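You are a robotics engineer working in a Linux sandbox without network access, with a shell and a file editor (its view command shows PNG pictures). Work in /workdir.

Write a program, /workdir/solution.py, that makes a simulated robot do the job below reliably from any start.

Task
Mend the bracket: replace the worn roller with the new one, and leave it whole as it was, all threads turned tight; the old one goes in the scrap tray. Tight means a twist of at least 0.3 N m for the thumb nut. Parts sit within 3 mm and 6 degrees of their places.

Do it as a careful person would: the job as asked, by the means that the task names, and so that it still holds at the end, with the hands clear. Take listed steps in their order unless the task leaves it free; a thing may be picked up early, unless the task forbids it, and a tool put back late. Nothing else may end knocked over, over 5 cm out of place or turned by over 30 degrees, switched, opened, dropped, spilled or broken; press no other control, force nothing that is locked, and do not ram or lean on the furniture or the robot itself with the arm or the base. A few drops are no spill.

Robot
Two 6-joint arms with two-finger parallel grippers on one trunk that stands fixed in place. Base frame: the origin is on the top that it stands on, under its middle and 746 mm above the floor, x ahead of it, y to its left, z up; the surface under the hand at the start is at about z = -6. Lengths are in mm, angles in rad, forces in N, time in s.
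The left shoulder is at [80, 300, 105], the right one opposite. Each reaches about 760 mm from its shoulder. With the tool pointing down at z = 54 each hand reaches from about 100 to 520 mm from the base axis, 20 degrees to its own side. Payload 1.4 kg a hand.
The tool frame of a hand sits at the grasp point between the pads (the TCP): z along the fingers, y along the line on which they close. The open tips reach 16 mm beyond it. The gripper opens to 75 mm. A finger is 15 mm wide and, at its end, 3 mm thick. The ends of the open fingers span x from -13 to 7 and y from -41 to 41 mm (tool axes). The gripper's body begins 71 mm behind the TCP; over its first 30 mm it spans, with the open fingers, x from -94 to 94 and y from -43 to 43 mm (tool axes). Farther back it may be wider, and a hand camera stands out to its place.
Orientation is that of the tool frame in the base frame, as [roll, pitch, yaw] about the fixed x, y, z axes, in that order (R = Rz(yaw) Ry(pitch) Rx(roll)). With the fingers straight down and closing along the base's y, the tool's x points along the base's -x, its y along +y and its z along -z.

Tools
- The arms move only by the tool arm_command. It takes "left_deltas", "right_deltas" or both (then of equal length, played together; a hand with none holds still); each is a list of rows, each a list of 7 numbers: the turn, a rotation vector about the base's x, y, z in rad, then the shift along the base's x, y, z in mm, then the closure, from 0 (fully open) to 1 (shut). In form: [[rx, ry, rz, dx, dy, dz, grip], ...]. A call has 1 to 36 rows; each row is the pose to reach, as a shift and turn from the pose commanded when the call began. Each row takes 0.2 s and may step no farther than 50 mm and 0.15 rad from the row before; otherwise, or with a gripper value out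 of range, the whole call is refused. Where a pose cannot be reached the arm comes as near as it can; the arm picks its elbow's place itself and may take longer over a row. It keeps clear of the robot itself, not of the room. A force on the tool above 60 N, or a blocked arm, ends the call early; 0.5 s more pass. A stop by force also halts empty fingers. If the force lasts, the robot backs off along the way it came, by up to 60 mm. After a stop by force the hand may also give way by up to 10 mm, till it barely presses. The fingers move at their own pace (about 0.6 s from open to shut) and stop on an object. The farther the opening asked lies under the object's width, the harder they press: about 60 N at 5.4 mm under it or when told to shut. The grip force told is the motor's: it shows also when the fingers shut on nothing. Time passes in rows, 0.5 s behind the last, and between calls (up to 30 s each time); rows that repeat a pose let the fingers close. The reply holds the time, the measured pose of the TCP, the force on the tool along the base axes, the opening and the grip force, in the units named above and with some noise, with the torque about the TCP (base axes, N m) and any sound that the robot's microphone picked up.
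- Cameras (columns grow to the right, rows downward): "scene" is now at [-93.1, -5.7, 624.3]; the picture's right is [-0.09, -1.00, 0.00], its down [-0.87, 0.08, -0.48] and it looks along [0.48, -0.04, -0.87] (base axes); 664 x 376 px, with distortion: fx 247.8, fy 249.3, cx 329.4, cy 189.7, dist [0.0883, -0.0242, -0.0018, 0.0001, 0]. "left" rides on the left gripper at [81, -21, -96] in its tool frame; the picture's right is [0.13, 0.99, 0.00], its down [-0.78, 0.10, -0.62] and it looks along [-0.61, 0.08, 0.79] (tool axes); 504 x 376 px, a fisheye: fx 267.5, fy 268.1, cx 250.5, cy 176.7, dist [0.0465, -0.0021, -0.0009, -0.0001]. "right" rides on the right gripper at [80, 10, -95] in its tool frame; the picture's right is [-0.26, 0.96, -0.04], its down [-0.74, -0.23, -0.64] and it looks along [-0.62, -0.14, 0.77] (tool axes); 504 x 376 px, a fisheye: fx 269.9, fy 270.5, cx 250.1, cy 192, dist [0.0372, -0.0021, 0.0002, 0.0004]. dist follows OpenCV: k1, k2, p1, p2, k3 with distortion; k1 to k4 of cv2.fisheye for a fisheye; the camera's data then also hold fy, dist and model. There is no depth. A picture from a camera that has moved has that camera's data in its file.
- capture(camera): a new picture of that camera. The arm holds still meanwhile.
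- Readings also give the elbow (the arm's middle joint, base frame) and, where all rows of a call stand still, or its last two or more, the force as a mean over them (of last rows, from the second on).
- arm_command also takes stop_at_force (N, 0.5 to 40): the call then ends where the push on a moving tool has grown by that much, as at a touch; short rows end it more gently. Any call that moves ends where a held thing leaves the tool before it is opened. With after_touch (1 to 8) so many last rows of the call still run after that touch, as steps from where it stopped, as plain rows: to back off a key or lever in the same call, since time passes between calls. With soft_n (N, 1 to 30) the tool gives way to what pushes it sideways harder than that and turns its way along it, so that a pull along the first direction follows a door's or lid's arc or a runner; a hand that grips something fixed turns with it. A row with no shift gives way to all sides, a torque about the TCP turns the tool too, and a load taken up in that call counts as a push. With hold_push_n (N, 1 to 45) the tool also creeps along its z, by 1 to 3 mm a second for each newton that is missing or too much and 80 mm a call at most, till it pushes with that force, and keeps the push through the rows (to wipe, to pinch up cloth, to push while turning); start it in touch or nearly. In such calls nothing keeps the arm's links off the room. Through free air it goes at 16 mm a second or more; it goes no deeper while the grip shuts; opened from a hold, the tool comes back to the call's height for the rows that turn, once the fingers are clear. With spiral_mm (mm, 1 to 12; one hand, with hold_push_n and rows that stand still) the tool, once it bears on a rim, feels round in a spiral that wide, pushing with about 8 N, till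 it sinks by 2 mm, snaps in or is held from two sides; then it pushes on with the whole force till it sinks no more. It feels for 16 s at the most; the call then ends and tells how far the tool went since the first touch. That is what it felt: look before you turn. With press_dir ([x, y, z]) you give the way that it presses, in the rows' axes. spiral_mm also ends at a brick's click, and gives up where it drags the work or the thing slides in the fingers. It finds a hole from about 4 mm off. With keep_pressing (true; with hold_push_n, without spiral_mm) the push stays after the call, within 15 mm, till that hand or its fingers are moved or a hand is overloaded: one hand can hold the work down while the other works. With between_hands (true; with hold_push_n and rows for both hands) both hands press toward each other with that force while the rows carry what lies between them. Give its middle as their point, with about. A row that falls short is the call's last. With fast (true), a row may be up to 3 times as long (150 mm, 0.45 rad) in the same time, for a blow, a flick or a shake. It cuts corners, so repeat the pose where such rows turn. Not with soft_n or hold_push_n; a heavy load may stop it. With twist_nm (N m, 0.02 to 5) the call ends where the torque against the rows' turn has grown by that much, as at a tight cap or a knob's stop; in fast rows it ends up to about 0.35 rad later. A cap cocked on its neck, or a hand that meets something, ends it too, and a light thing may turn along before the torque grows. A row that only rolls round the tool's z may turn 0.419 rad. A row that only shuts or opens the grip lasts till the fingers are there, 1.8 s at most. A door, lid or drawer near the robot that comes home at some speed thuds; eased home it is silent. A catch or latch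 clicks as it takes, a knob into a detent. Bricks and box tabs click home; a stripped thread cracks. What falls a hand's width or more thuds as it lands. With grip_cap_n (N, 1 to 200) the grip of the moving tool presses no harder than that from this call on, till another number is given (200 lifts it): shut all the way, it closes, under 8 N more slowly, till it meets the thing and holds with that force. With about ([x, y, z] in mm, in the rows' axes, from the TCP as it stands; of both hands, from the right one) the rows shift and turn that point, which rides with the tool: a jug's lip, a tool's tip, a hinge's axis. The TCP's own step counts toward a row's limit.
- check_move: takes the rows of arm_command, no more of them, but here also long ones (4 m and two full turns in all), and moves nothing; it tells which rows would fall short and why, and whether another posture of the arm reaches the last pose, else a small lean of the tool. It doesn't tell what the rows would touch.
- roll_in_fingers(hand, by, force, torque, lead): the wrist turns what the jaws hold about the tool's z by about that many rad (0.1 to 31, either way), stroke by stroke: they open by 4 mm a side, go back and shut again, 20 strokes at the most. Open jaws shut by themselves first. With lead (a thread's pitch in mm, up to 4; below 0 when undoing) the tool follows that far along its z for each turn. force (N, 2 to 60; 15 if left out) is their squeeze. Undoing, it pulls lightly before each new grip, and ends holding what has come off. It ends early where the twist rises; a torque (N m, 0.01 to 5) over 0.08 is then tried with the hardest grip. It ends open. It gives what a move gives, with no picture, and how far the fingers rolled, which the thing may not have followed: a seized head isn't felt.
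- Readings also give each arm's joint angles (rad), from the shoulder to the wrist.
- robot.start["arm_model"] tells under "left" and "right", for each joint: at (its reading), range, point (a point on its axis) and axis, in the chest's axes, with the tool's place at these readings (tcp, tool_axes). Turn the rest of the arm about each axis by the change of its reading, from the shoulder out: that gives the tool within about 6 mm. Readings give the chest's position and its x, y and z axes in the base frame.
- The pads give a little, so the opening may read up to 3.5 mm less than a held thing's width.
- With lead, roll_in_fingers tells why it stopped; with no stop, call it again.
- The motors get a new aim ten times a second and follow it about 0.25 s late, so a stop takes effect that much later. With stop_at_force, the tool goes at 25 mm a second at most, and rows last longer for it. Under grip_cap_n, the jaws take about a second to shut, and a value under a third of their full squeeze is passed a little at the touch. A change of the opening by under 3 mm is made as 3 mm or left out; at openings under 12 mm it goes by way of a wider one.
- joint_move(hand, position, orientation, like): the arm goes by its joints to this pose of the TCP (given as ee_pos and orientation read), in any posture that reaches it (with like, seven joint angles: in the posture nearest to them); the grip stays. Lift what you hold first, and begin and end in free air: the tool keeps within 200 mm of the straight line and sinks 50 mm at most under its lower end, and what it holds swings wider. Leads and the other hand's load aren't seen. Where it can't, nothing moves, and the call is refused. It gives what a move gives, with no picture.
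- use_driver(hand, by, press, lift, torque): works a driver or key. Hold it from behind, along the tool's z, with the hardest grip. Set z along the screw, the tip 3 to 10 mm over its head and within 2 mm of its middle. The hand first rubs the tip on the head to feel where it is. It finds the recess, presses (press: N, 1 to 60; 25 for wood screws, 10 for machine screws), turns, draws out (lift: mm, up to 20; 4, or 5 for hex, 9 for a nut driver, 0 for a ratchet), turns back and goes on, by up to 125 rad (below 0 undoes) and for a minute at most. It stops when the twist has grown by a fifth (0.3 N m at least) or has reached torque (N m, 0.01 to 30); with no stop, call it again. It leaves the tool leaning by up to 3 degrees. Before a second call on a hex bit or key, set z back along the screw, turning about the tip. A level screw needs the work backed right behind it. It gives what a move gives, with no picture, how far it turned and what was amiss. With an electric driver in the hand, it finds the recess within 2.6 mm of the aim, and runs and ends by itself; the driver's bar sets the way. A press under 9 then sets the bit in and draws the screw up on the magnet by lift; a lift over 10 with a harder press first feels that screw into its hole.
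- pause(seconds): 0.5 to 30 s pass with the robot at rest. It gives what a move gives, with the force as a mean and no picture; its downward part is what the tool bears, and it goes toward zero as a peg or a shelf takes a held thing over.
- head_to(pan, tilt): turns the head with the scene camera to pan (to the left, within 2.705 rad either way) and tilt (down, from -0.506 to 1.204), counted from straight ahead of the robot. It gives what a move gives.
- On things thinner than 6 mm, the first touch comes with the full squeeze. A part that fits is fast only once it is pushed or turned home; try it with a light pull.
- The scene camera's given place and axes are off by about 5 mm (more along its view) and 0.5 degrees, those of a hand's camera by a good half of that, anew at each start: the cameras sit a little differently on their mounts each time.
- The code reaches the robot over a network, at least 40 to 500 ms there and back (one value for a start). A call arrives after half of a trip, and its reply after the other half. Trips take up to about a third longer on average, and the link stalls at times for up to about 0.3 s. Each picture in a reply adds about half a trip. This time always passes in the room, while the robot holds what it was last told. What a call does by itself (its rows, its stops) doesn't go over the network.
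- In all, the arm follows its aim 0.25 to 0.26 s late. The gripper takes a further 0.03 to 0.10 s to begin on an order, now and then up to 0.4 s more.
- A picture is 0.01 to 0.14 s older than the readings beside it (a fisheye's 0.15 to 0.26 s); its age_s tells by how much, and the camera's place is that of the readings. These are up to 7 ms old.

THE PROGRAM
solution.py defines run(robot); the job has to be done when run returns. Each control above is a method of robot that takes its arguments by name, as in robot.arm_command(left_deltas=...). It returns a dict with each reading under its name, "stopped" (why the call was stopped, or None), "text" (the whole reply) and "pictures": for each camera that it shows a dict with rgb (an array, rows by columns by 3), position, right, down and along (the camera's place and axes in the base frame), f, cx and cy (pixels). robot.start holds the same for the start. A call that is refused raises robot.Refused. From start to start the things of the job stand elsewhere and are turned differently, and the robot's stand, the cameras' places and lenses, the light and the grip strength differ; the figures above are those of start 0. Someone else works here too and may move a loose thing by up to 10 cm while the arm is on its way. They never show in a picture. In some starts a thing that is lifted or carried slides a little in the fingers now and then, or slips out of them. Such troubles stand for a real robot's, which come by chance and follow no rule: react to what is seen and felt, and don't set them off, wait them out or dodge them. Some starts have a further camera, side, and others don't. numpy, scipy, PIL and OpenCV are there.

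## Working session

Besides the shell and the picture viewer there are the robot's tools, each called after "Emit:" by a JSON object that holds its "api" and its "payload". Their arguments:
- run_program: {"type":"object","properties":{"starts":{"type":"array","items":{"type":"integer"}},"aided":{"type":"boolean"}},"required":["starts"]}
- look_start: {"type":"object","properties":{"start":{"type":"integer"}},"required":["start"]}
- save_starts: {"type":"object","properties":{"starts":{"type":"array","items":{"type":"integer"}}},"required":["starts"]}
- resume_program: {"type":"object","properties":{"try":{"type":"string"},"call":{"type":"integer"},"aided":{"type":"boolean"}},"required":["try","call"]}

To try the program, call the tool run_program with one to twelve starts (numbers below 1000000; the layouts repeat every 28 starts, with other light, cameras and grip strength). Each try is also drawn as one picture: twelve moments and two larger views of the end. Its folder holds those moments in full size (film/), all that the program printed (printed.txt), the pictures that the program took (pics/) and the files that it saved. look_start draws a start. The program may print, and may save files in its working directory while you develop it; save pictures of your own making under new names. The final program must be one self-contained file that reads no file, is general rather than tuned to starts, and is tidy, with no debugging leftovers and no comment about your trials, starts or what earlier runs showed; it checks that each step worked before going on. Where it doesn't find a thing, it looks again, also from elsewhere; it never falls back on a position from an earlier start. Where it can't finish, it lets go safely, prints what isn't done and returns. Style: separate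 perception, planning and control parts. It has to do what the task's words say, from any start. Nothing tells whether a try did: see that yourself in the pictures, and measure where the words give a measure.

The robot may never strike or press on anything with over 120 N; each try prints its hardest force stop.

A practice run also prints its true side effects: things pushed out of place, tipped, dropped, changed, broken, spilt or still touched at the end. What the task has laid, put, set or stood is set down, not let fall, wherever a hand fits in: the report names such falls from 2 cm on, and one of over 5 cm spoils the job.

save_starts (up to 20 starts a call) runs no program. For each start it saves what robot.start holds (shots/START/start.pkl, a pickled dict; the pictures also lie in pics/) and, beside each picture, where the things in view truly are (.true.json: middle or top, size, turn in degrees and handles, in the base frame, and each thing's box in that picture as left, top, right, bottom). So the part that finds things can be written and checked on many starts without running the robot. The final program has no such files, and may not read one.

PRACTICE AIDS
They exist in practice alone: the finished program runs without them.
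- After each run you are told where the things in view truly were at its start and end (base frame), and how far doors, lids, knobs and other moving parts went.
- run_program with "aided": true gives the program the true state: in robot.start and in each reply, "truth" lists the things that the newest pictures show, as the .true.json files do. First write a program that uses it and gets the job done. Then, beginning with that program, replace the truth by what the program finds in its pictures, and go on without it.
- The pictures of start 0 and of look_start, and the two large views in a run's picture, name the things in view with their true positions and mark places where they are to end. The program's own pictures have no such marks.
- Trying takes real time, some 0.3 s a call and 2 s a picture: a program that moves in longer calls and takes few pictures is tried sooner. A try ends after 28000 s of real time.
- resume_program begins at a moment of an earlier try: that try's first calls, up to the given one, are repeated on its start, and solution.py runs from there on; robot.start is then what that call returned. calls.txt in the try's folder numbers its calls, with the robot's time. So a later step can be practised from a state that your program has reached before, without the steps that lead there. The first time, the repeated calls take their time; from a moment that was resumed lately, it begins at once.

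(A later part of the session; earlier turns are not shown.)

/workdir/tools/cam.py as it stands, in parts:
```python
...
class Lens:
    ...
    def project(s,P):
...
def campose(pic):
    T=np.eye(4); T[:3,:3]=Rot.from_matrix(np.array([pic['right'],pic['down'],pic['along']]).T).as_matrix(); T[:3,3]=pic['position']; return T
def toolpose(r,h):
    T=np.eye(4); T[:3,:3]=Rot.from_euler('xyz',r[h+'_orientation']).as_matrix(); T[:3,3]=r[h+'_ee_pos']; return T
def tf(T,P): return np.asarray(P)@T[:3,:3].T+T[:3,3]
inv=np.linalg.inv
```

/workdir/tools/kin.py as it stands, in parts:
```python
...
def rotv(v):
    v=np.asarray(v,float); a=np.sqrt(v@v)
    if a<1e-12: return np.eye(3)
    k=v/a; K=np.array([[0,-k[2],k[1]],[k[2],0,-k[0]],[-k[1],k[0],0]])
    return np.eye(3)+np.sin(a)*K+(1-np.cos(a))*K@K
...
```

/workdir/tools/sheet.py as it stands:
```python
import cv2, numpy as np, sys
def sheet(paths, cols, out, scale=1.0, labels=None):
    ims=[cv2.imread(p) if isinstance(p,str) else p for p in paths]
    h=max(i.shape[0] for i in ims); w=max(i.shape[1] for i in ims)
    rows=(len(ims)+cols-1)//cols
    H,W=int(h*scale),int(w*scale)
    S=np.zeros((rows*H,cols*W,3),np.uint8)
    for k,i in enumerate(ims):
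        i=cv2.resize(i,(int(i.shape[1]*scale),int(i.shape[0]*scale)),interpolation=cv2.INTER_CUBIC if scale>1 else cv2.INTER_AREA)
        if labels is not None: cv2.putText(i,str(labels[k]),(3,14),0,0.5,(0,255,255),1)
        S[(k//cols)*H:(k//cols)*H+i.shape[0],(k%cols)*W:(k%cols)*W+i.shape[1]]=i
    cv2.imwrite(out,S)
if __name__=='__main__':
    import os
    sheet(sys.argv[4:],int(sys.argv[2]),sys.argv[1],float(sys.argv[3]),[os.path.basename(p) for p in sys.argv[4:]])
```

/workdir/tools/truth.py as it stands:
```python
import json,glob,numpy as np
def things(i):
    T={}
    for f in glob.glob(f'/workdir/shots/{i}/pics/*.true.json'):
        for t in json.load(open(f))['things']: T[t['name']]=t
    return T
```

View /workdir/view/a.png

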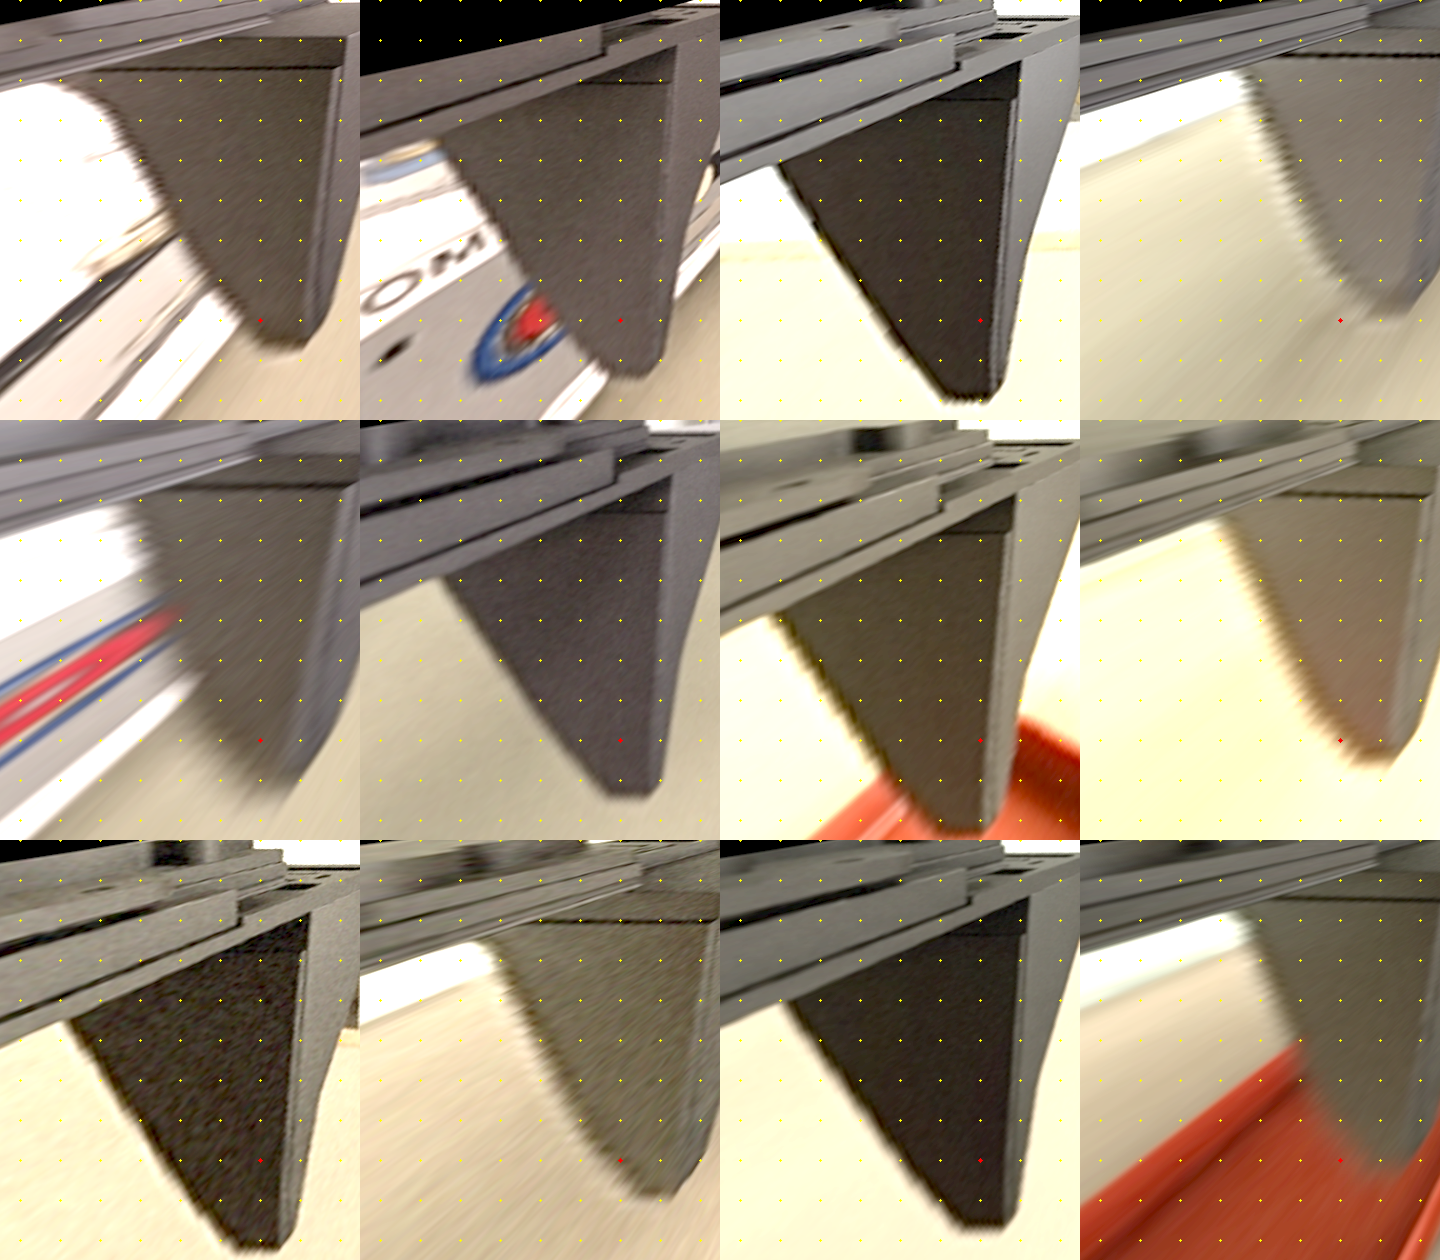

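```bash
cd /workdir; cat > tools/fingerfit.py <<'EOF'
import sys; sys.path.insert(0,'tools')
from sheet import sheet
from cam import *
from kin import *
import pickle,glob
from scipy.optimize import least_squares
from scipy.sparse import lil_matrix
np.set_printoptions(precision=2,suppress=True,linewidth=200)
def profiles(img,uv,n,reach,step=0.5):
    d=np.arange(-reach-1,reach+1+1e-6,step); t=np.stack([-n[:,1],n[:,0]],1); out=0
    for k in (-1,0,1):
        m=(uv[:,None]+n[:,None]*d[None,:,None]+t[:,None]*k*0.8).astype(np.float32)
        out=out+cv2.remap(img,m[...,0],m[...,1],cv2.INTER_CUBIC,borderMode=cv2.BORDER_REPLICATE)/3
    g=(out[:,4:]-out[:,:-4])/2
    return d[2:-2],g
def geom(g,opening,camy):
    xa0,xb0,yi0,yo0,xa2,yi2,xb1,yo1,z1,xb2,yo2,zt=g
    P=[];D=[];S=[]
    for sg in (1,-1):
        o=opening/2
        a0=[xa0,yi0,zt];b0=[xb0,yi0,zt];c0=[xb0,yo0,zt];a2=[xa2,yi2,-35];c1=[xb1,yo1,z1];c2=[xb2,yo2,-45]; b2=[xb2,yi2+(yi2-yi0)*10/51,-45]
        segs=[(b0,c0,1),(c0,c1,8),(c1,c2,14)]
        if sg*camy<o-4: segs+=[(a2,a0,16),(a0,b0,3)]
        elif sg*camy>o+6: segs+=[(b2,b0,16)]
        for a,b,n in segs:
            a=(np.array(a)+[0,o,0])*[1,sg,1]; b=(np.array(b)+[0,o,0])*[1,sg,1]
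            f=(np.arange(n)+1)/(n+1); P+=list(a+(b-a)*f[:,None]); D+=[sg*(b-a)/np.linalg.norm(b-a)]*n
    return np.array(P),np.array(D)
views=[];cams=[]
for f in sorted(glob.glob('shots/*/start.pkl')):
    d=pickle.load(open(f,'rb'))
    for h in ('left','right'):
        pic=d['pictures'][h]; cams.append(inv(toolpose(d,h))@campose(pic)); views.append((len(cams)-1,pic,75.0))
for n in (0,4,12,25):
    st,log=pickle.load(open(f'runs/004_start{n}/log.pkl','rb')); C=[l for l in log if l[0]=='cap']
    M=np.mean([inv(toolpose(l[3],'right'))@campose(l[2]) for l in C],0); cams.append(M)
    for l,o in zip(C[:5],(75,56.25,37.5,26.25,15)): views.append((len(cams)-1,l[2],o))
g=np.array([-5.5,5.5,0,3,-43,1,7,8,-8,10,25,16.]); X=np.zeros((len(cams),6))
def proj(g,x,v):
    c,pic,o=v; M=cams[c]; P,D=geom(g,o,M[1,3]); L=Lens(pic)
    R=rotv(x[3:])@M[:3,:3]; Pc=(P-M[:3,3]-x[:3])@R
    uv=L.project(Pc); t=L.project(Pc+0.1*D@R)-uv; t/=np.linalg.norm(t,axis=1)[:,None]
    return uv,np.stack([t[:,1],-t[:,0]],1)
gray=[cv2.GaussianBlur(v[1]['rgb'].astype(np.float32).max(2),(0,0),0.6) for v in views]
for i,v in enumerate(views):
    if v[2]<75: continue
    uv,n=proj(g,X[v[0]],v); G=np.log(cv2.GaussianBlur(gray[i],(0,0),2)+20); gy,gx=np.gradient(G); best=None
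    for dx in range(-20,21):
        for dy in range(-20,21):
            u=np.clip(np.round(uv+[dx,dy]).astype(int),0,[503,375]); sc=np.clip(gx[u[:,1],u[:,0]]*n[:,0]+gy[u[:,1],u[:,0]]*n[:,1],-0.05,0.1).sum()
            if best is None or sc>best[0]: best=(sc,dx,dy)
    X[v[0],:3]=-cams[v[0]][:3,:3]@np.array([best[1],best[2],0])*0.46
for it,reach in enumerate([8,6,4,3,2,2]):
    obs=[]
    for i,v in enumerate(views):
        uv,n=proj(g,X[v[0]],v); d,G=profiles(gray[i],uv,n,reach); k=np.clip(G.argmax(1),1,len(d)-2); r=np.arange(len(k))
        a,b,c=G[r,k-1],G[r,k],G[r,k+1]; off=d[k]+0.5*np.clip(0.5*(a-c)/np.minimum(a-2*b+c,-1e-6),-1,1)
        obs.append((uv+n*off[:,None],n,(b>8)*1.0))
    def res(p):
        gg=p[:12]; XX=p[12:].reshape(-1,6); out=[]
        for v,(t,n,w) in zip(views,obs): out.append(((proj(gg,XX[v[0]],v)[0]-t)*n).sum(1)*w/0.3)
        out.append((XX/[2.5,2.5,2.5,.005,.005,.005]).ravel()); out.append([(gg[11]-16)/0.1,(gg[1]-6)/0.3])
        return np.concatenate(out)
    p=np.r_[g,X.ravel()]; r0=res(p); S=lil_matrix((len(r0),len(p)),dtype=int); k=0
    for v,o in zip(views,obs): S[k:k+len(o[2]),:12]=1; S[k:k+len(o[2]),12+6*v[0]:18+6*v[0]]=1; k+=len(o[2])
    for j in range(X.size): S[k+j,12+j]=1
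    S[-2:,:12]=1
    from scipy.optimize._numdiff import approx_derivative
    for _ in range(3):
        r0=res(p); J=approx_derivative(res,p,sparsity=S,method='2-point').toarray(); w=np.ones(len(r0)); w[:k]=1/(1+(r0[:k]/(reach*0.8))**2)
        p=p-np.linalg.solve(J.T@(J*w[:,None])+1e-3*np.eye(len(p)),J.T@(w*r0))
    g=p[:12]; X=p[12:].reshape(-1,6); r0=res(p)
    print(it,g,np.median(np.abs(r0[:k]))*0.3,X.mean(0)*[1,1,1,57,57,57],X.std(0)*[1,1,1,57,57,57])
pickle.dump((g,cams,X),open('view/finger.pkl','wb'))
print(X[-4:]*[1,1,1,57,57,57]); Y=np.array([c[:3,:3].T@x[:3] for c,x in zip(cams,X)]); print(Y.mean(0),Y.std(0),np.abs(Y).max(0))
Y=np.array([c[:3,3]+x[:3] for c,x in zip(cams,X)]); print(Y[:88:2].mean(0),Y[:88:2].std(0),Y[1:88:2].mean(0),Y[1:88:2].std(0))
I=[]
for i in [0,5,88+3,88+9]:
    v=views[i]; im=cv2.resize(v[1]['rgb'][:,:,::-1],None,fx=3,fy=3,interpolation=cv2.INTER_CUBIC)
    for u in proj(g,X[v[0]],v)[0]: cv2.circle(im,tuple(np.round((u+0.5)*3-0.5).astype(int)),1,(0,255,0),-1)
    I.append(im[400:950,350:1300])
sheet(I,2,'view/a.png',0.8)
EOF
time python3 tools/fingerfit.py
```

```text
0 [ -7.6    6.07  -0.06   2.64 -51.68   2.25   6.09   7.52 -10.3    5.97  21.76  15.91] 0.1346053120535733 [-0.05  0.32  0.8  -0.09  0.08 -0.08] [2.75 2.42 2.45 0.24 0.26 0.25]
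1 [ -7.01   6.12  -0.1    2.72 -51.39   2.24   5.85   7.63 -10.64   6.11  21.69  15.93] 0.10830263480648339 [-0.09  0.39  0.37 -0.09  0.03 -0.05] [2.54 2.24 2.8  0.18 0.19 0.21]
2 [ -6.88   6.07  -0.09   2.75 -51.23   2.21   5.89   7.61 -10.73   6.12  21.66  15.95] 0.09724292243578983 [-0.06  0.38  0.31 -0.09  0.02 -0.05] [2.55 2.2  2.81 0.18 0.18 0.2 ]
3 [ -6.9    6.06  -0.09   2.76 -51.19   2.21   5.91   7.61 -10.74   6.13  21.65  15.95] 0.09289115475094259 [-0.05  0.38  0.31 -0.09  0.01 -0.06] [2.55 2.18 2.81 0.18 0.17 0.19]
4 [ -6.97   6.06  -0.09   2.76 -51.09   2.2    5.93   7.6  -10.77   6.13  21.64  15.95] 0.08955116697435711 [-0.05  0.37  0.31 -0.09  0.01 -0.06] [2.54 2.16 2.81 0.18 0.17 0.18]
5 [ -6.98   6.06  -0.09   2.76 -51.09   2.2    5.93   7.6  -10.77   6.13  21.65  15.95] 0.08965031255896656 [-0.05  0.37  0.31 -0.09  0.01 -0.06] [2.54 2.16 2.81 0.18 0.17 0.18]
[[-1.56 -1.22  4.57  0.15 -0.23 -0.32]
 [-1.08 -0.52  1.74 -0.07 -0.15 -0.3 ]
 [-3.05 -0.96 -1.26 -0.04  0.15 -0.14]
 [-0.93 -2.48 -3.19  0.09  0.17  0.21]]
[0.56 0.08 0.42] [2.09 1.91 3.27] [6.36 4.92 8.43]
[ 82.14 -15.18 -96.61] [4.58 3.6  3.37] [ 80.56  16.13 -95.76] [3.44 4.31 3.21]
real	0m23.182s
user	0m25.155s
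sys	0m0.817s
```

View /workdir/view/a.png

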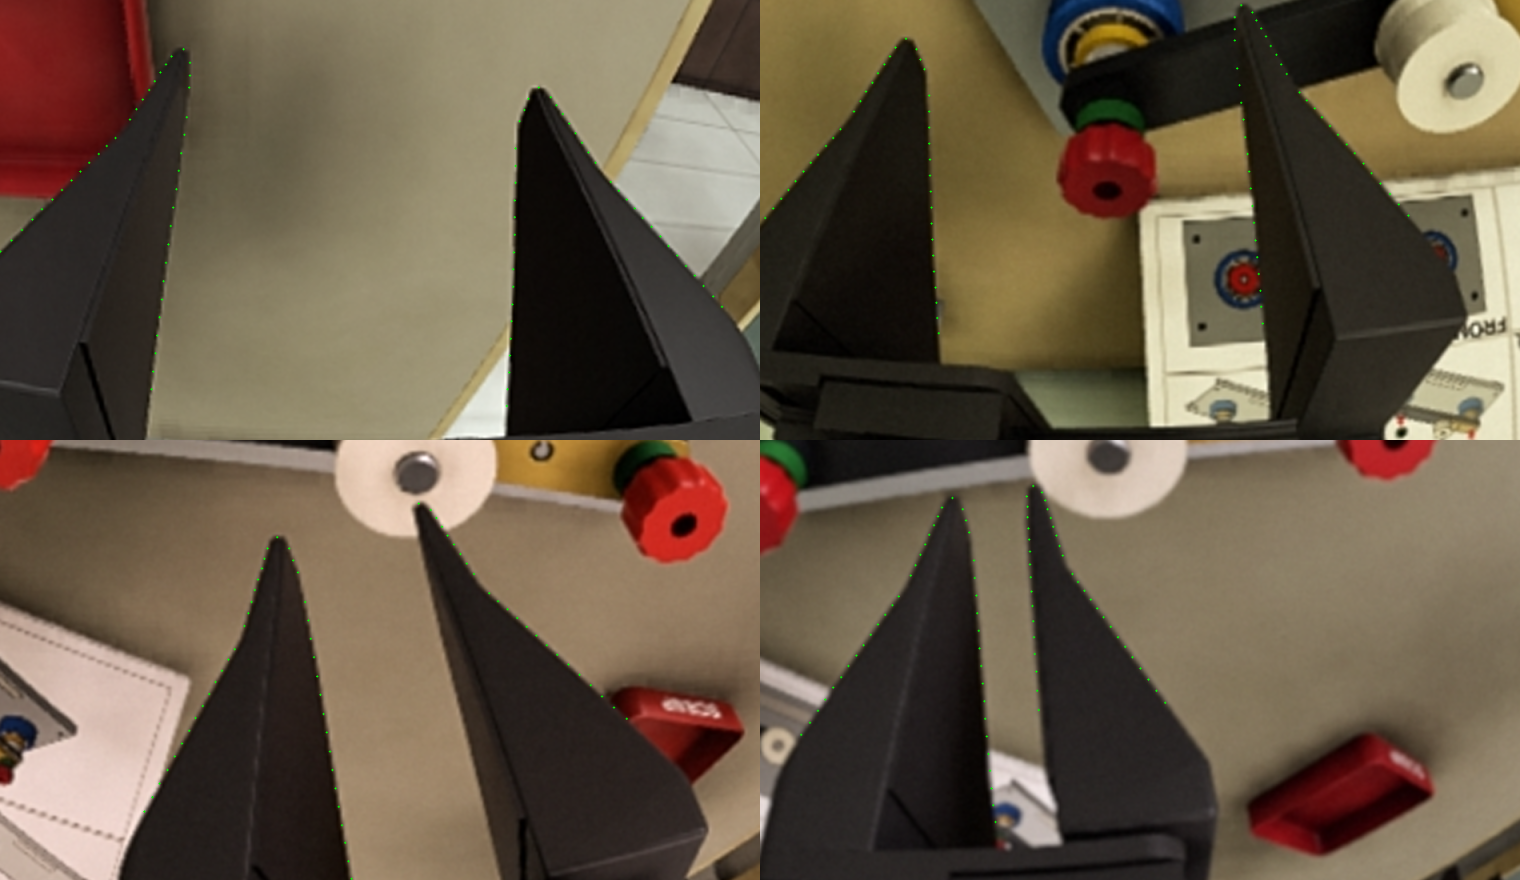

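```bash
cd /workdir; cat > tools/model.py <<'EOF'
import numpy as np, cv2
from cam import *
from kin import rotv, logr
RED=(1,-.6,-.4); GREEN=(-.7,1,-.3); BLUE=(-.8,-.2,1); YELLOW=(.55,.45,-1); LIGHT=(.45,.55,.7); DARK=(-.58,-.58,-.58); ANY=(0,0,0)
def outline(a,b,r,gap):
    """points of the core rectangle and outward normals round a rounded rectangle"""
    C=[];N=[]; n=max(2,int(round(r*np.pi/2/gap))) if r>0.8 else 0
    for k,(sx,sy) in enumerate([(1,1),(-1,1),(-1,-1),(1,-1)]):
        for t in (k+(np.arange(n)+.5)/max(n,1))*np.pi/2: C.append((sx*a,sy*b)); N.append((np.cos(t),np.sin(t)))
    for half,other,axis in ((a,b,0),(b,a,1)):
        m=int(round(2*half/gap/1.5))
        for sg in (1,-1):
            for t in (np.arange(m)+.5)/max(m,1)*2-1:
                C.append((t*half,sg*other)[::1-2*axis]); N.append((0,sg)[::1-2*axis])
    return np.array(C,float),np.array(N,float)
class Solid:
    def __init__(s,name,xy,profile,tint,core=(0,0),gap=3.5,mark=False,like=None,use=True):
        s.name=name; s.xy=np.array(xy,float); s.pr=np.array(profile,float); s.tint=np.array(tint,float); s.core=np.array(core,float); s.mark=mark; s.use=use
        if like is None:
            C,s.N=outline(*s.core,s.pr[:,0].max(),gap); s.U=C/np.maximum(s.core,1e-9)
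        else: s.N,s.U=like.N,like.U
    def edges(s,eye,keep=None):
        """points, tangents, outward direction; mask of contour points"""
        N3=np.c_[s.N,np.zeros(len(s.N))]; T=np.c_[-s.N[:,1],s.N[:,0],np.zeros(len(s.N))]; C=np.c_[s.U*s.core+s.xy,np.zeros(len(s.N))]
        d=np.diff(s.pr,axis=0); fn=np.c_[d[:,1],-d[:,0]]; fn=np.vstack([[0,-1],fn/np.linalg.norm(fn,axis=1)[:,None],[0,1]])
        P=[];TT=[];O=[];K=[]; ez=np.array([0,0,1.])
        for i,(r,z) in enumerate(s.pr):
            p=C+r*N3+z*ez; v=eye-p; vr=(v*N3).sum(1)
            if s.mark: k=v[:,2]>0; o=N3
            else: k=(fn[i,0]*vr+fn[i,1]*v[:,2])*(fn[i+1,0]*vr+fn[i+1,1]*v[:,2])<0; m=fn[i]+fn[i+1]; o=m[0]*N3+m[1]*ez
            P.append(p);TT.append(T);O.append(o);K.append(k)
        if not s.mark and not s.core.any():
            for (r0,z0),(r1,z1) in zip(s.pr[:-1],s.pr[1:]):
                v=eye[:2]-s.xy; dist=np.hypot(*v); c=(r0+(r1-r0)*(eye[2]-z0)/(z1-z0))/max(dist,1e-6); ok=abs(c)<0.9 and z1-z0>4
                for sg in (1,-1):
                    t=np.arctan2(v[1],v[0])+sg*np.arccos(np.clip(c,-.99,.99)); n=np.array([np.cos(t),np.sin(t),0]); f=np.array([.2,.5,.8])[:,None]
                    P.append(np.r_[s.xy,0]+n*(r0+f*(r1-r0))+ez*(z0+f*(z1-z0))); TT.append(np.tile(n*(r1-r0)/(z1-z0)+ez,(3,1))); O.append(np.tile(n,(3,1))); K.append(np.full(3,ok))
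        return np.vstack(P),np.vstack(TT),np.vstack(O),np.concatenate(K)
    def hides(s,eye,P,grow=0.8):
        z0,z1=s.pr[0,1],s.pr[-1,1]; dz=eye[2]-P[:,2]
        t0=np.clip((z0-P[:,2])/dz,0.002,1); t1=np.clip((z1-P[:,2])/dz,0,1); out=np.zeros(len(P),bool)
        for f in np.linspace(0,1,7):
            q=P[:,:2]+(t0+f*(t1-t0))[:,None]*(eye[:2]-P[:,:2])-s.xy
            out|=np.linalg.norm(np.maximum(np.abs(q)-s.core,0),axis=1)<s.pr[:,0].max()+grow
        return out&(t1>t0)
def cyl(r,z0,z1,c=0): return [(r,z0),(r,z1)] if not c else [(r-c,z0),(r,z0+c),(r,z1-c),(r-c,z1)]
FINGER=[[(-7,6.06,-.1,2.8,16),(-30.2,6,1.1,7.6,-10.8)],[(-30.2,6,1.1,7.6,-10.8),(-70,6.2,3,27,-58),(-80,6.2,3,27,-75)]]
def hand_mask(lens,M,opening,grow=4):
    m=np.zeros((376,504),np.uint8); Mi=inv(M); solids=[]
    for sg in (1,-1):
        for part in FINGER: solids.append([(x,sg*(opening/2+y),s[4]) for s in part for x in s[:2] for y in s[2:4]])
    solids.append([(x,y,z) for x in (-90,8) for y in (-70,70) for z in (-68,-130)])
    for V in solids:
        V=np.array(V); f=np.linspace(0,1,5)[:,None,None,None]; E=(V[:,None]*f+V[None]*(1-f)).reshape(-1,3)
        cv2.fillConvexPoly(m,cv2.convexHull(np.round(lens.project(tf(Mi,E))).astype(np.int32)),1)
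    m[:2]=m[-2:]=1; m[:,:2]=m[:,-2:]=1
    return cv2.dilate(m,cv2.getStructuringElement(cv2.MORPH_ELLIPSE,(2*grow+1,)*2))>0
def masked(mask,uv):
    u=np.round(uv).astype(int); h,w=mask.shape
    return mask[np.clip(u[:,1],0,h-1),np.clip(u[:,0],0,w-1)]
def samples(solids,C,lens,mask):
    """C: camera pose in model frame"""
    eye=C[:3,3]; E=[s.edges(eye) for s in solids]; own=np.concatenate([np.full(len(e[0]),i) for i,e in enumerate(E)])
    P,T,O,K=[np.concatenate([e[j] for e in E]) for j in range(4)]
    K&=np.array([s.use for s in solids])[own]
    idx=np.flatnonzero(K); Ci=inv(C); uv=lens.project(tf(Ci,P[idx])); idx=idx[~masked(mask,uv)]
    for i,s in enumerate(solids):
        if not s.mark: idx=idx[~(s.hides(eye,P[idx])&(own[idx]!=i))]
    uv=lens.project(tf(Ci,P[idx])); t=lens.project(tf(Ci,P[idx]+.1*T[idx]))-uv; o=lens.project(tf(Ci,P[idx]+.1*O[idx]))-uv
    n=np.c_[t[:,1],-t[:,0]]; n/=np.linalg.norm(n,axis=1)[:,None]+1e-12; n*=np.sign((n*o).sum(1))[:,None]
    return idx,P[idx],uv,n,np.array([s.tint for s in solids])[own[idx]],own[idx]
def responses(img,uv,n,tint,reach):
    d=np.arange(-reach-1.5,reach+1.51,0.5); t=np.c_[-n[:,1],n[:,0]]; out=0
    for k in (-1,0,1):
        m=(uv[:,None]+n[:,None]*d[None,:,None]+t[:,None]*k).astype(np.float32)
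        out=out+cv2.remap(img,m[...,0],m[...,1],cv2.INTER_CUBIC,borderMode=cv2.BORDER_REPLICATE)/3
    g=(out[:,:-4]-out[:,4:])/2
    R=np.where(tint.any(1)[:,None],(g*tint[:,None]).sum(2),np.linalg.norm(g,axis=2))
    return d[2:-2],R
def measure(img,uv,n,tint,reach,thr=4):
    d,R=responses(img,uv,n,tint,reach)
    a,b,c=R[:,:-2],R[:,1:-1],R[:,2:]; d=d[1:-1]
    sc=np.where((b>=a)&(b>c)&(b>thr),np.sqrt(np.maximum(b,0))*np.exp(-0.5*(d/reach)**2*2),0); k=sc.argmax(1); r=np.arange(len(k))
    a,b,c=a[r,k],b[r,k],c[r,k]
    return d[k]+0.25*(a-c)/np.minimum(a-2*b+c,-1e-6)*(sc[r,k]>0), np.where(sc[r,k]>0,np.minimum(b/15,1),0)
def draw(rgb,uv,w=None,z=3):
    im=cv2.resize(rgb[:,:,::-1],None,fx=z,fy=z,interpolation=cv2.INTER_CUBIC)
    for i,u in enumerate(uv): cv2.circle(im,tuple(np.round((u+0.5)*z-0.5).astype(int)),1,(0,255,0) if w is None or w[i]>0.2 else (255,0,255),-1)
    return cv2.rotate(im,cv2.ROTATE_180)
def fitcam(solids,C,lens,mask,img,reaches,sig=(5,.05)):
    C0=C; x=np.zeros(6)
    def pose(x):
        D=np.eye(4); D[:3,:3]=rotv(x[3:]); D[:3,3]=x[:3]; return C0@D
    for reach in reaches:
        idx,P,uv,n,tint,own=samples(solids,pose(x),lens,mask); off,w=measure(img,uv,n,tint,reach); t=uv+n*off[:,None]
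        f=lambda x:((lens.project(tf(inv(pose(x)),P))-t)*n).sum(1)
        r=f(x); J=np.stack([(f(x+1e-4*e)-r)/1e-4 for e in np.eye(6)],1); L=np.diag(1/np.repeat(sig,3)**2)
        for _ in range(5):
            r=f(x); ww=w/(1+(r/(0.25*reach))**2)**1.5
            x=x-np.linalg.solve(J.T@(J*ww[:,None])+L,J.T@(ww*r)+L@x)
    return pose(x),(idx,t,n,w,ww,f(x),own)
def coarse(solids,C,lens,mask,img,span=0.1,step=0.012):
    idx,P,uv,n,tint,own=samples(solids,C,lens,mask); G=cv2.GaussianBlur(img,(0,0),2.2); gy,gx=np.gradient(G,axis=(0,1)); gx[mask]=0; gy[mask]=0
    Pc=tf(inv(C),P); best=(-1,)
    J=np.stack([(lens.project(Pc@rotv(e*0.01))-uv)/0.01 for e in np.eye(3)],2)
    g=np.arange(-span,span+1e-6,step); X=np.stack(np.meshgrid(g,g,g[::2]),-1).reshape(-1,3); S=[]
    for x in X:
        u=np.clip(np.round(uv+J@x).astype(int),0,[503,375]); d=-(gx[u[:,1],u[:,0]]*n[:,:1]+gy[u[:,1],u[:,0]]*n[:,1:])
        S.append(np.clip(np.where(tint.any(1),(d*tint).sum(1),np.linalg.norm(d,axis=1)),-3,10).sum())
    C=C.copy(); C[:3,:3]=C[:3,:3]@rotv(X[np.argmax(S)]); return C
EOF
cat > tools/geo1.py <<'EOF'
import sys; sys.path.insert(0,'tools')
from model import *
from sheet import sheet
from truth import things
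import pickle
np.set_printoptions(precision=2,suppress=True,linewidth=200)
G0=dict(px=150,py=60,pz=12,hx=138,hy=46,hr=3.5,lx=0,ly=-40,la=50,lb=9,post=95,rr=28,rc=2.5,rz0=24,rz1=48,ba=112,bb=15,br=10,bz0=69,bz1=79,pux=-16,pur=21,puz0=88,puz1=111,capr=6,capz=113,nr=15,nz0=101,nz1=116,nh=4,ur=11.5,uz0=87,pinx=-59,pinr=3.5)
def build(g,like=None):
    S=[]
    def add(*a,**k): S.append(Solid(*a,**k,like=None if like is None else like[len(S)]))
    add('plate',(0,0),[(0.5,g['pz'])],ANY,core=(g['px']-.5,g['py']-.5),mark=True)
    for sx in (1,-1):
        for sy in (1,-1): add('hole',(sx*g['hx'],sy*g['hy']),[(g['hr'],g['pz'])],DARK,mark=True,gap=1.8)
    add('label',(g['lx'],g['ly']),[(0.5,g['pz'])],ANY,core=(g['la']-.5,g['lb']-.5),mark=True)
    for sx in (-1,1):
        xy=(sx*g['post'],0)
        add('roller',xy,cyl(g['rr'],g['rz0'],g['rz1'],g['rc']),BLUE if sx>0 else DARK)
        add('ring',xy,cyl(14.7,48,56),YELLOW,use=False)
        add('bush',xy,cyl(g['ur'],g['uz0'],96),GREEN)
        add('nut',xy,cyl(g['nr'],g['nz0'],g['nz1'],1),RED)
        add('nuthole',xy,[(g['nh'],g['nz1'])],-np.array(RED),mark=True,gap=2)
    add('brace',(0,0),cyl(g['br'],g['bz0'],g['bz1']),DARK,core=(g['ba']-g['br'],g['bb']-g['br']))
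    add('idler',(-58,0),cyl(10,79,87),YELLOW,core=(41,3),use=False)
    add('pin',(g['pinx'],0),[(g['pinr'],87)],-np.array(YELLOW),mark=True,gap=2)
    add('pulley',(g['pux'],0),cyl(g['pur'],g['puz0'],g['puz1']),LIGHT)
    add('cap',(g['pux'],0),cyl(g['capr'],g['puz1'],g['capz']),DARK,gap=2)
    return S
if __name__=='__main__':
    _,cams,X=pickle.load(open('view/finger.pkl','rb')); S=build(G0); V=[]
    for j,nn in enumerate((0,4,12,25)):
        st,log=pickle.load(open(f'runs/004_start{nn}/log.pkl','rb')); Cs=[l for l in log if l[0]=='cap']
        M0=cams[88+j]; M=M0.copy(); M[:3,3]+=X[88+j,:3]; M[:3,:3]=rotv(X[88+j,3:])@M[:3,:3]
        t=things(nn)['bracket plate']; sc=t['size'][0]/300; B=np.eye(4); B[:3,:3]=rotv([0,0,np.radians(t['yaw'])]); B[:3,3]=t['centre'][:2]+[t['foot_top_z'][0]]
        for k,l in enumerate(Cs):
            if 0<k<6: continue
            pic=l[2]; lens=Lens(pic); img=cv2.GaussianBlur(pic['rgb'].astype(np.float32),(0,0),0.5); mask=hand_mask(lens,M,l[3]['right_opening'])
            tool=campose(pic)@inv(M0); C=inv(B)@tool@M; C[:3,3]/=sc
            C=V[-1]['C'] if 5<k<25 else coarse(S,C,lens,mask,img)
            C,o=fitcam(S,C,lens,mask,img,(8,6,4,3))
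            V.append(dict(run=nn,k=k,pic=pic,lens=lens,mask=mask,C=C,tool=tool,M=M,B=B,sc=sc,r=l[3]))
        print(nn,len(V))
    pickle.dump(V,open('view/V.pkl','wb'))
    sheet([draw(v['pic']['rgb'],samples(S,v['C'],v['lens'],v['mask'])[2],z=2) for v in (V[0],V[30],V[80],V[190])],2,'view/a.png',0.9)
EOF
time python3 tools/geo1.py
```

```text
0 50
4 100
12 150
25 200
real	0m44.441s
user	0m43.653s
sys	0m0.878s
```

View /workdir/view/a.png

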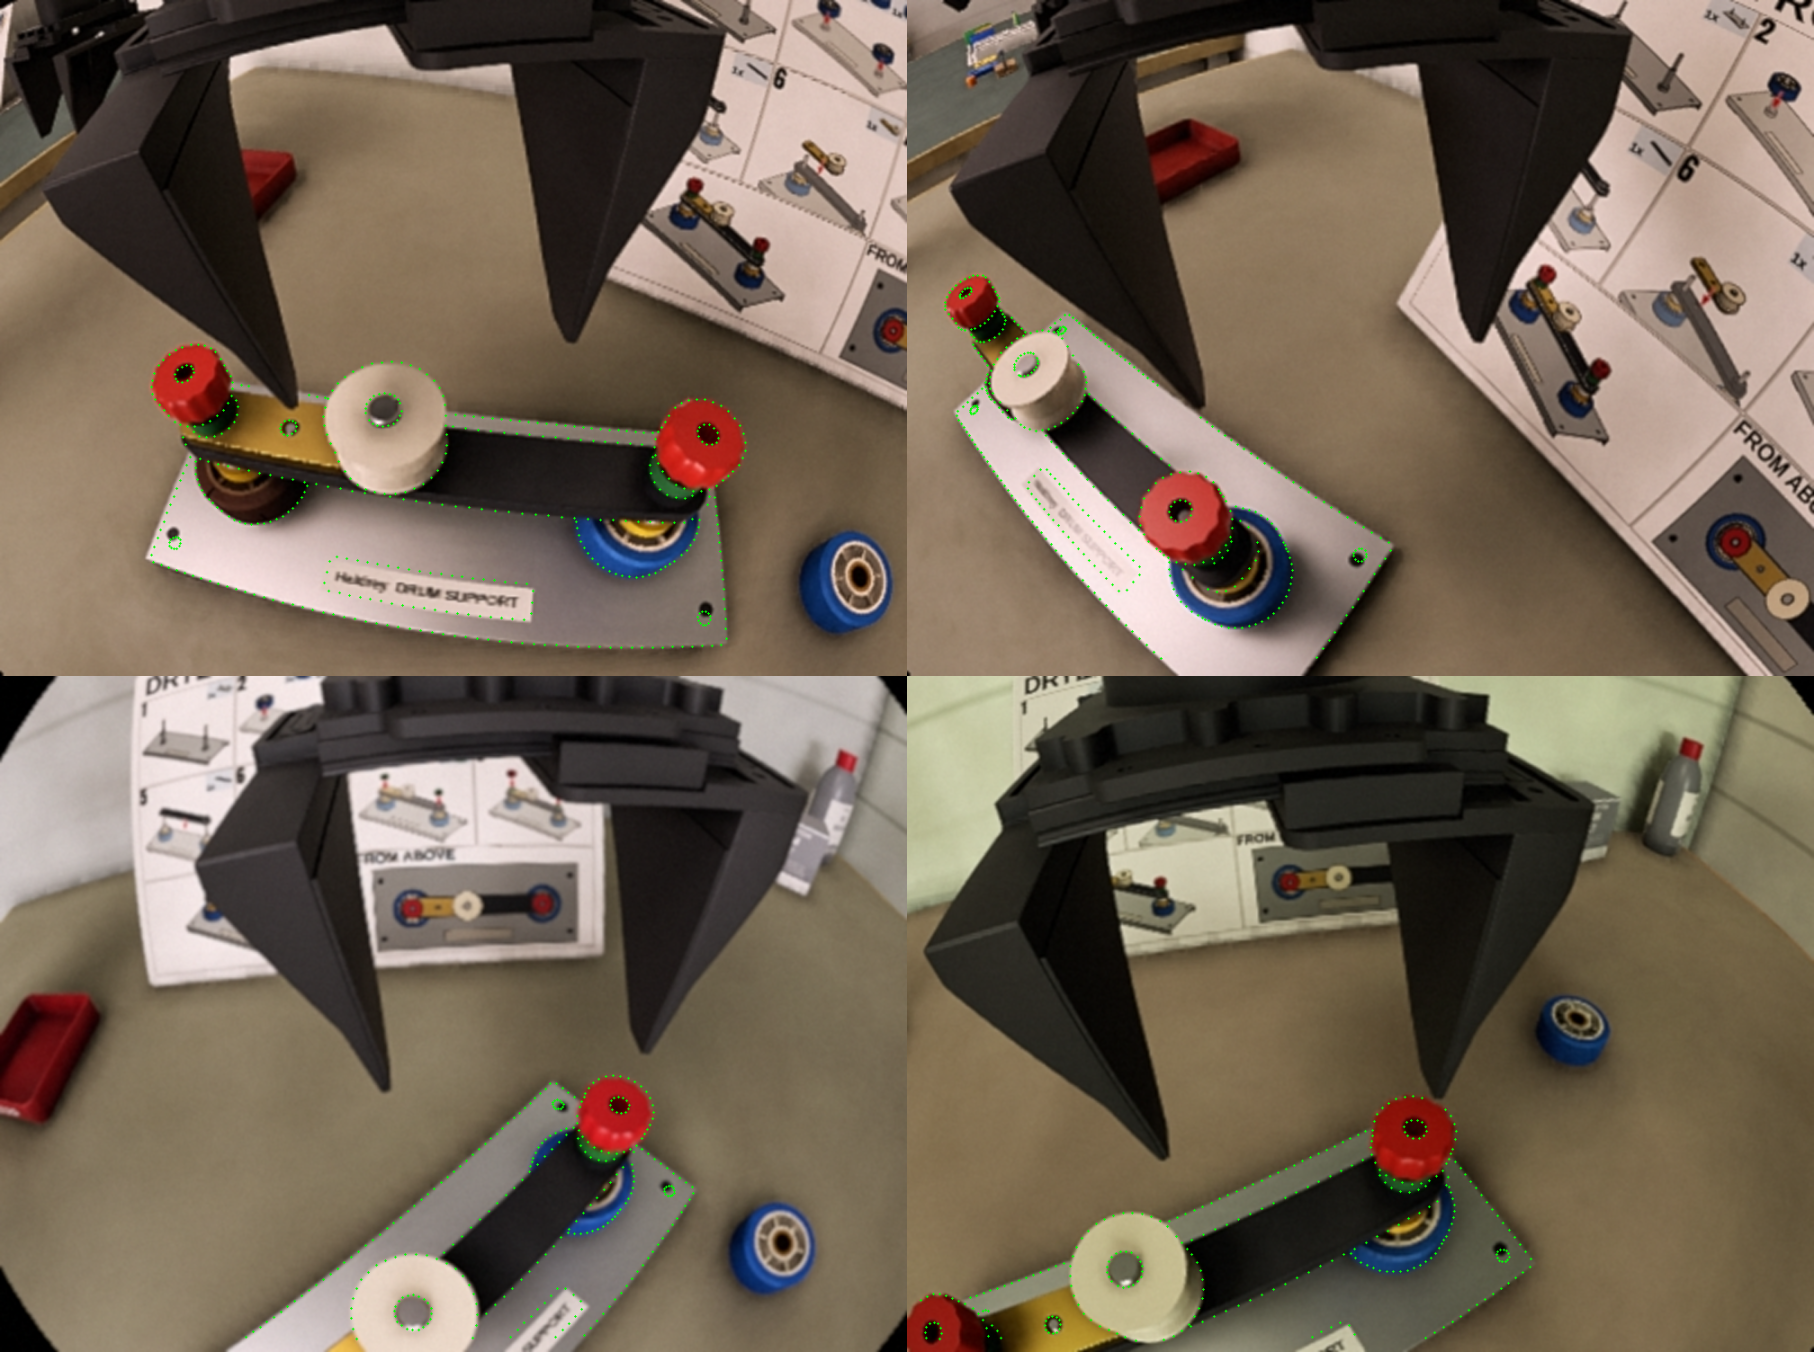

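```bash
cd /workdir; cat > tools/geo2.py <<'EOF'
from geo1 import *
def bundle(V,g,build,reaches,fixed=(),sig=3.0,show=True):
    keys=[k for k in g if k not in fixed]; g=dict(g); g0=dict(g)
    for reach in reaches:
        cache={}; H=np.eye(len(keys))/sig**2; b=np.array([g[k]-g0[k] for k in keys])/sig**2; rs=[]
        for v in V:
            tag=v.get('tag')
            if tag not in cache:
                kw={} if tag is None else dict(tag=tag)
                S=build(g,**kw); cache[tag]=(S,[build({**g,k:g[k]+0.01},like=S,**kw) for k in keys])
            S,Sd=cache[tag]
            img=cv2.GaussianBlur(v['pic']['rgb'].astype(np.float32),(0,0),0.5); lens=v['lens']
            v['C'],(idx,t,n,w,ww,r,own)=fitcam(S,v['C'],lens,v['mask'],img,(reach,),sig=v.get('sig',(5,.05))); C=v['C']; v['q']=(ww.sum(),ww.sum()/max(len(ww),1)); rs+=list(r[w>0])
            E=[s.edges(C[:3,3])[0] for s in S]; P=np.concatenate(E)[idx]
            f=lambda P,C:((lens.project(tf(inv(C),P))-t)*n).sum(1)
            r=f(P,C); Jg=[]
            for Sk in Sd:
                Pk=np.concatenate([e if (np.array_equal(a.pr,s.pr) and np.array_equal(a.xy,s.xy) and np.array_equal(a.core,s.core)) else a.edges(C[:3,3])[0] for a,s,e in zip(Sk,S,E)])[idx]
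                Jg.append((f(Pk,C)-r)/0.01)
            Jg=np.array(Jg).T; Jc=[]
            for e in np.eye(6)*1e-4:
                D=np.eye(4); D[:3,:3]=rotv(e[3:]); D[:3,3]=e[:3]; Jc.append((f(P,C@D)-r)/1e-4)
            Jc=np.array(Jc).T; ww=w/(1+(r/(0.4*reach))**2)
            A=Jc.T@(Jc*ww[:,None])+np.diag(1/np.repeat(v.get('sig',(5,.05)),3)**2); Bm=Jg.T@(Jc*ww[:,None])
            H+=Jg.T@(Jg*ww[:,None])-Bm@np.linalg.solve(A,Bm.T); b+=Jg.T@(ww*r)-Bm@np.linalg.solve(A,Jc.T@(ww*r))
        d=-np.linalg.solve(H,b)
        for k,x in zip(keys,d): g[k]=g[k]+x
        print(reach,np.median(np.abs(rs)).round(3),np.abs(d).max().round(2))
    if show: print({k:round(float(x),2) for k,x in g.items()})
    return g
if __name__=='__main__':
    V=pickle.load(open('view/V.pkl','rb'))
    g=bundle([v for v in V if v['k']>24 or v['k']==0],dict(G0,hy=42,hx=139),build,(6,5,4,3,3,2.5,2.5,2),fixed=('post','nz1'))
    S=build(g)
    for v in V:
        v['C'],o=fitcam(S,v['C'],v['lens'],v['mask'],cv2.GaussianBlur(v['pic']['rgb'].astype(np.float32),(0,0),0.5),(4,3,2)); v['q']=(o[4].sum(),o[4].mean())
    print(np.array([v['q'][1] for v in V]))
    pickle.dump((V,g),open('view/V2.pkl','wb'))
EOF
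cd /workdir; time PYTHONPATH=tools python3 tools/geo2.py
```

```text
Traceback (most recent call last):
  File "/workdir/tools/geo2.py", line 1, in <module>
    from geo1 import *
  File "/workdir/tools/geo1.py", line 2, in <module>
    from model import *
  File "/workdir/tools/model.py", line 1, in <module>
    import numpy as np, cv2
ModuleNotFoundError: No module named 'cv2'

real	0m0.142s
user	0m0.199s
sys	0m0.028s
```

```bash
cd /workdir; time python3 tools/geo2.py
```

```text
6 0.485 2.42
5 0.215 0.5
4 0.192 0.13
3 0.184 0.19
3 0.184 0.12
2.5 0.18 0.13
2.5 0.18 0.19
2 0.176 0.27
{'px': 149.91, 'py': 59.89, 'pz': 14.93, 'hx': 138.4, 'hy': 42.01, 'hr': 3.41, 'lx': 0.22, 'ly': -41.79, 'la': 50.24, 'lb': 8.17, 'post': 95.0, 'rr': 27.69, 'rc': 2.06, 'rz0': 23.07, 'rz1': 47.65, 'ba': 111.67, 'bb': 14.71, 'br': 10.82, 'bz0': 69.1, 'bz1': 78.51, 'pux': -15.84, 'pur': 21.07, 'puz0': 87.77, 'puz1': 109.96, 'capr': 6.06, 'capz': 111.43, 'nr': 14.65, 'nz0': 102.19, 'nz1': 116.0, 'nh': 3.83, 'ur': 11.6, 'uz0': 86.94, 'pinx': -57.91, 'pinr': 3.45}
[0.69 0.69 0.7  0.7  0.7  0.69 0.71 0.69 0.69 0.7  0.7  0.7  0.7  0.69 0.7  0.71 0.7  0.69 0.69 0.69 0.61 0.62 0.7  0.69 0.7  0.7  0.72 0.72 0.74 0.76 0.66 0.7  0.74 0.71 0.75 0.67 0.7  0.75 0.62
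 0.68 0.67 0.73 0.77 0.73 0.68 0.72 0.67 0.74 0.68 0.73 0.71 0.71 0.71 0.71 0.71 0.7  0.71 0.7  0.73 0.73 0.72 0.7  0.7  0.7  0.71 0.71 0.71 0.71 0.71 0.7  0.63 0.72 0.64 0.7  0.69 0.69 0.69 0.62
 0.62 0.59 0.79 0.66 0.63 0.69 0.72 0.57 0.64 0.72 0.67 0.67 0.72 0.67 0.7  0.68 0.65 0.61 0.7  0.74 0.58 0.72 0.66 0.67 0.66 0.68 0.65 0.65 0.68 0.67 0.65 0.66 0.66 0.67 0.67 0.66 0.66 0.7  0.67
 0.66 0.65 0.65 0.62 0.68 0.67 0.63 0.7  0.57 0.69 0.7  0.63 0.75 0.65 0.69 0.65 0.72 0.7  0.59 0.66 0.64 0.75 0.7  0.64 0.7  0.59 0.63 0.56 0.66 0.64 0.6  0.59 0.6  0.68 0.7  0.68 0.68 0.68 0.69
 0.7  0.7  0.7  0.69 0.68 0.7  0.68 0.69 0.7  0.69 0.7  0.69 0.7  0.69 0.55 0.69 0.68 0.56 0.63 0.67 0.57 0.69 0.61 0.69 0.58 0.62 0.64 0.7  0.55 0.74 0.7  0.62 0.68 0.67 0.76 0.66 0.72 0.66 0.65
 0.71 0.68 0.71 0.65 0.64]
real	0m41.866s
user	0m41.355s
sys	0m0.687s
```

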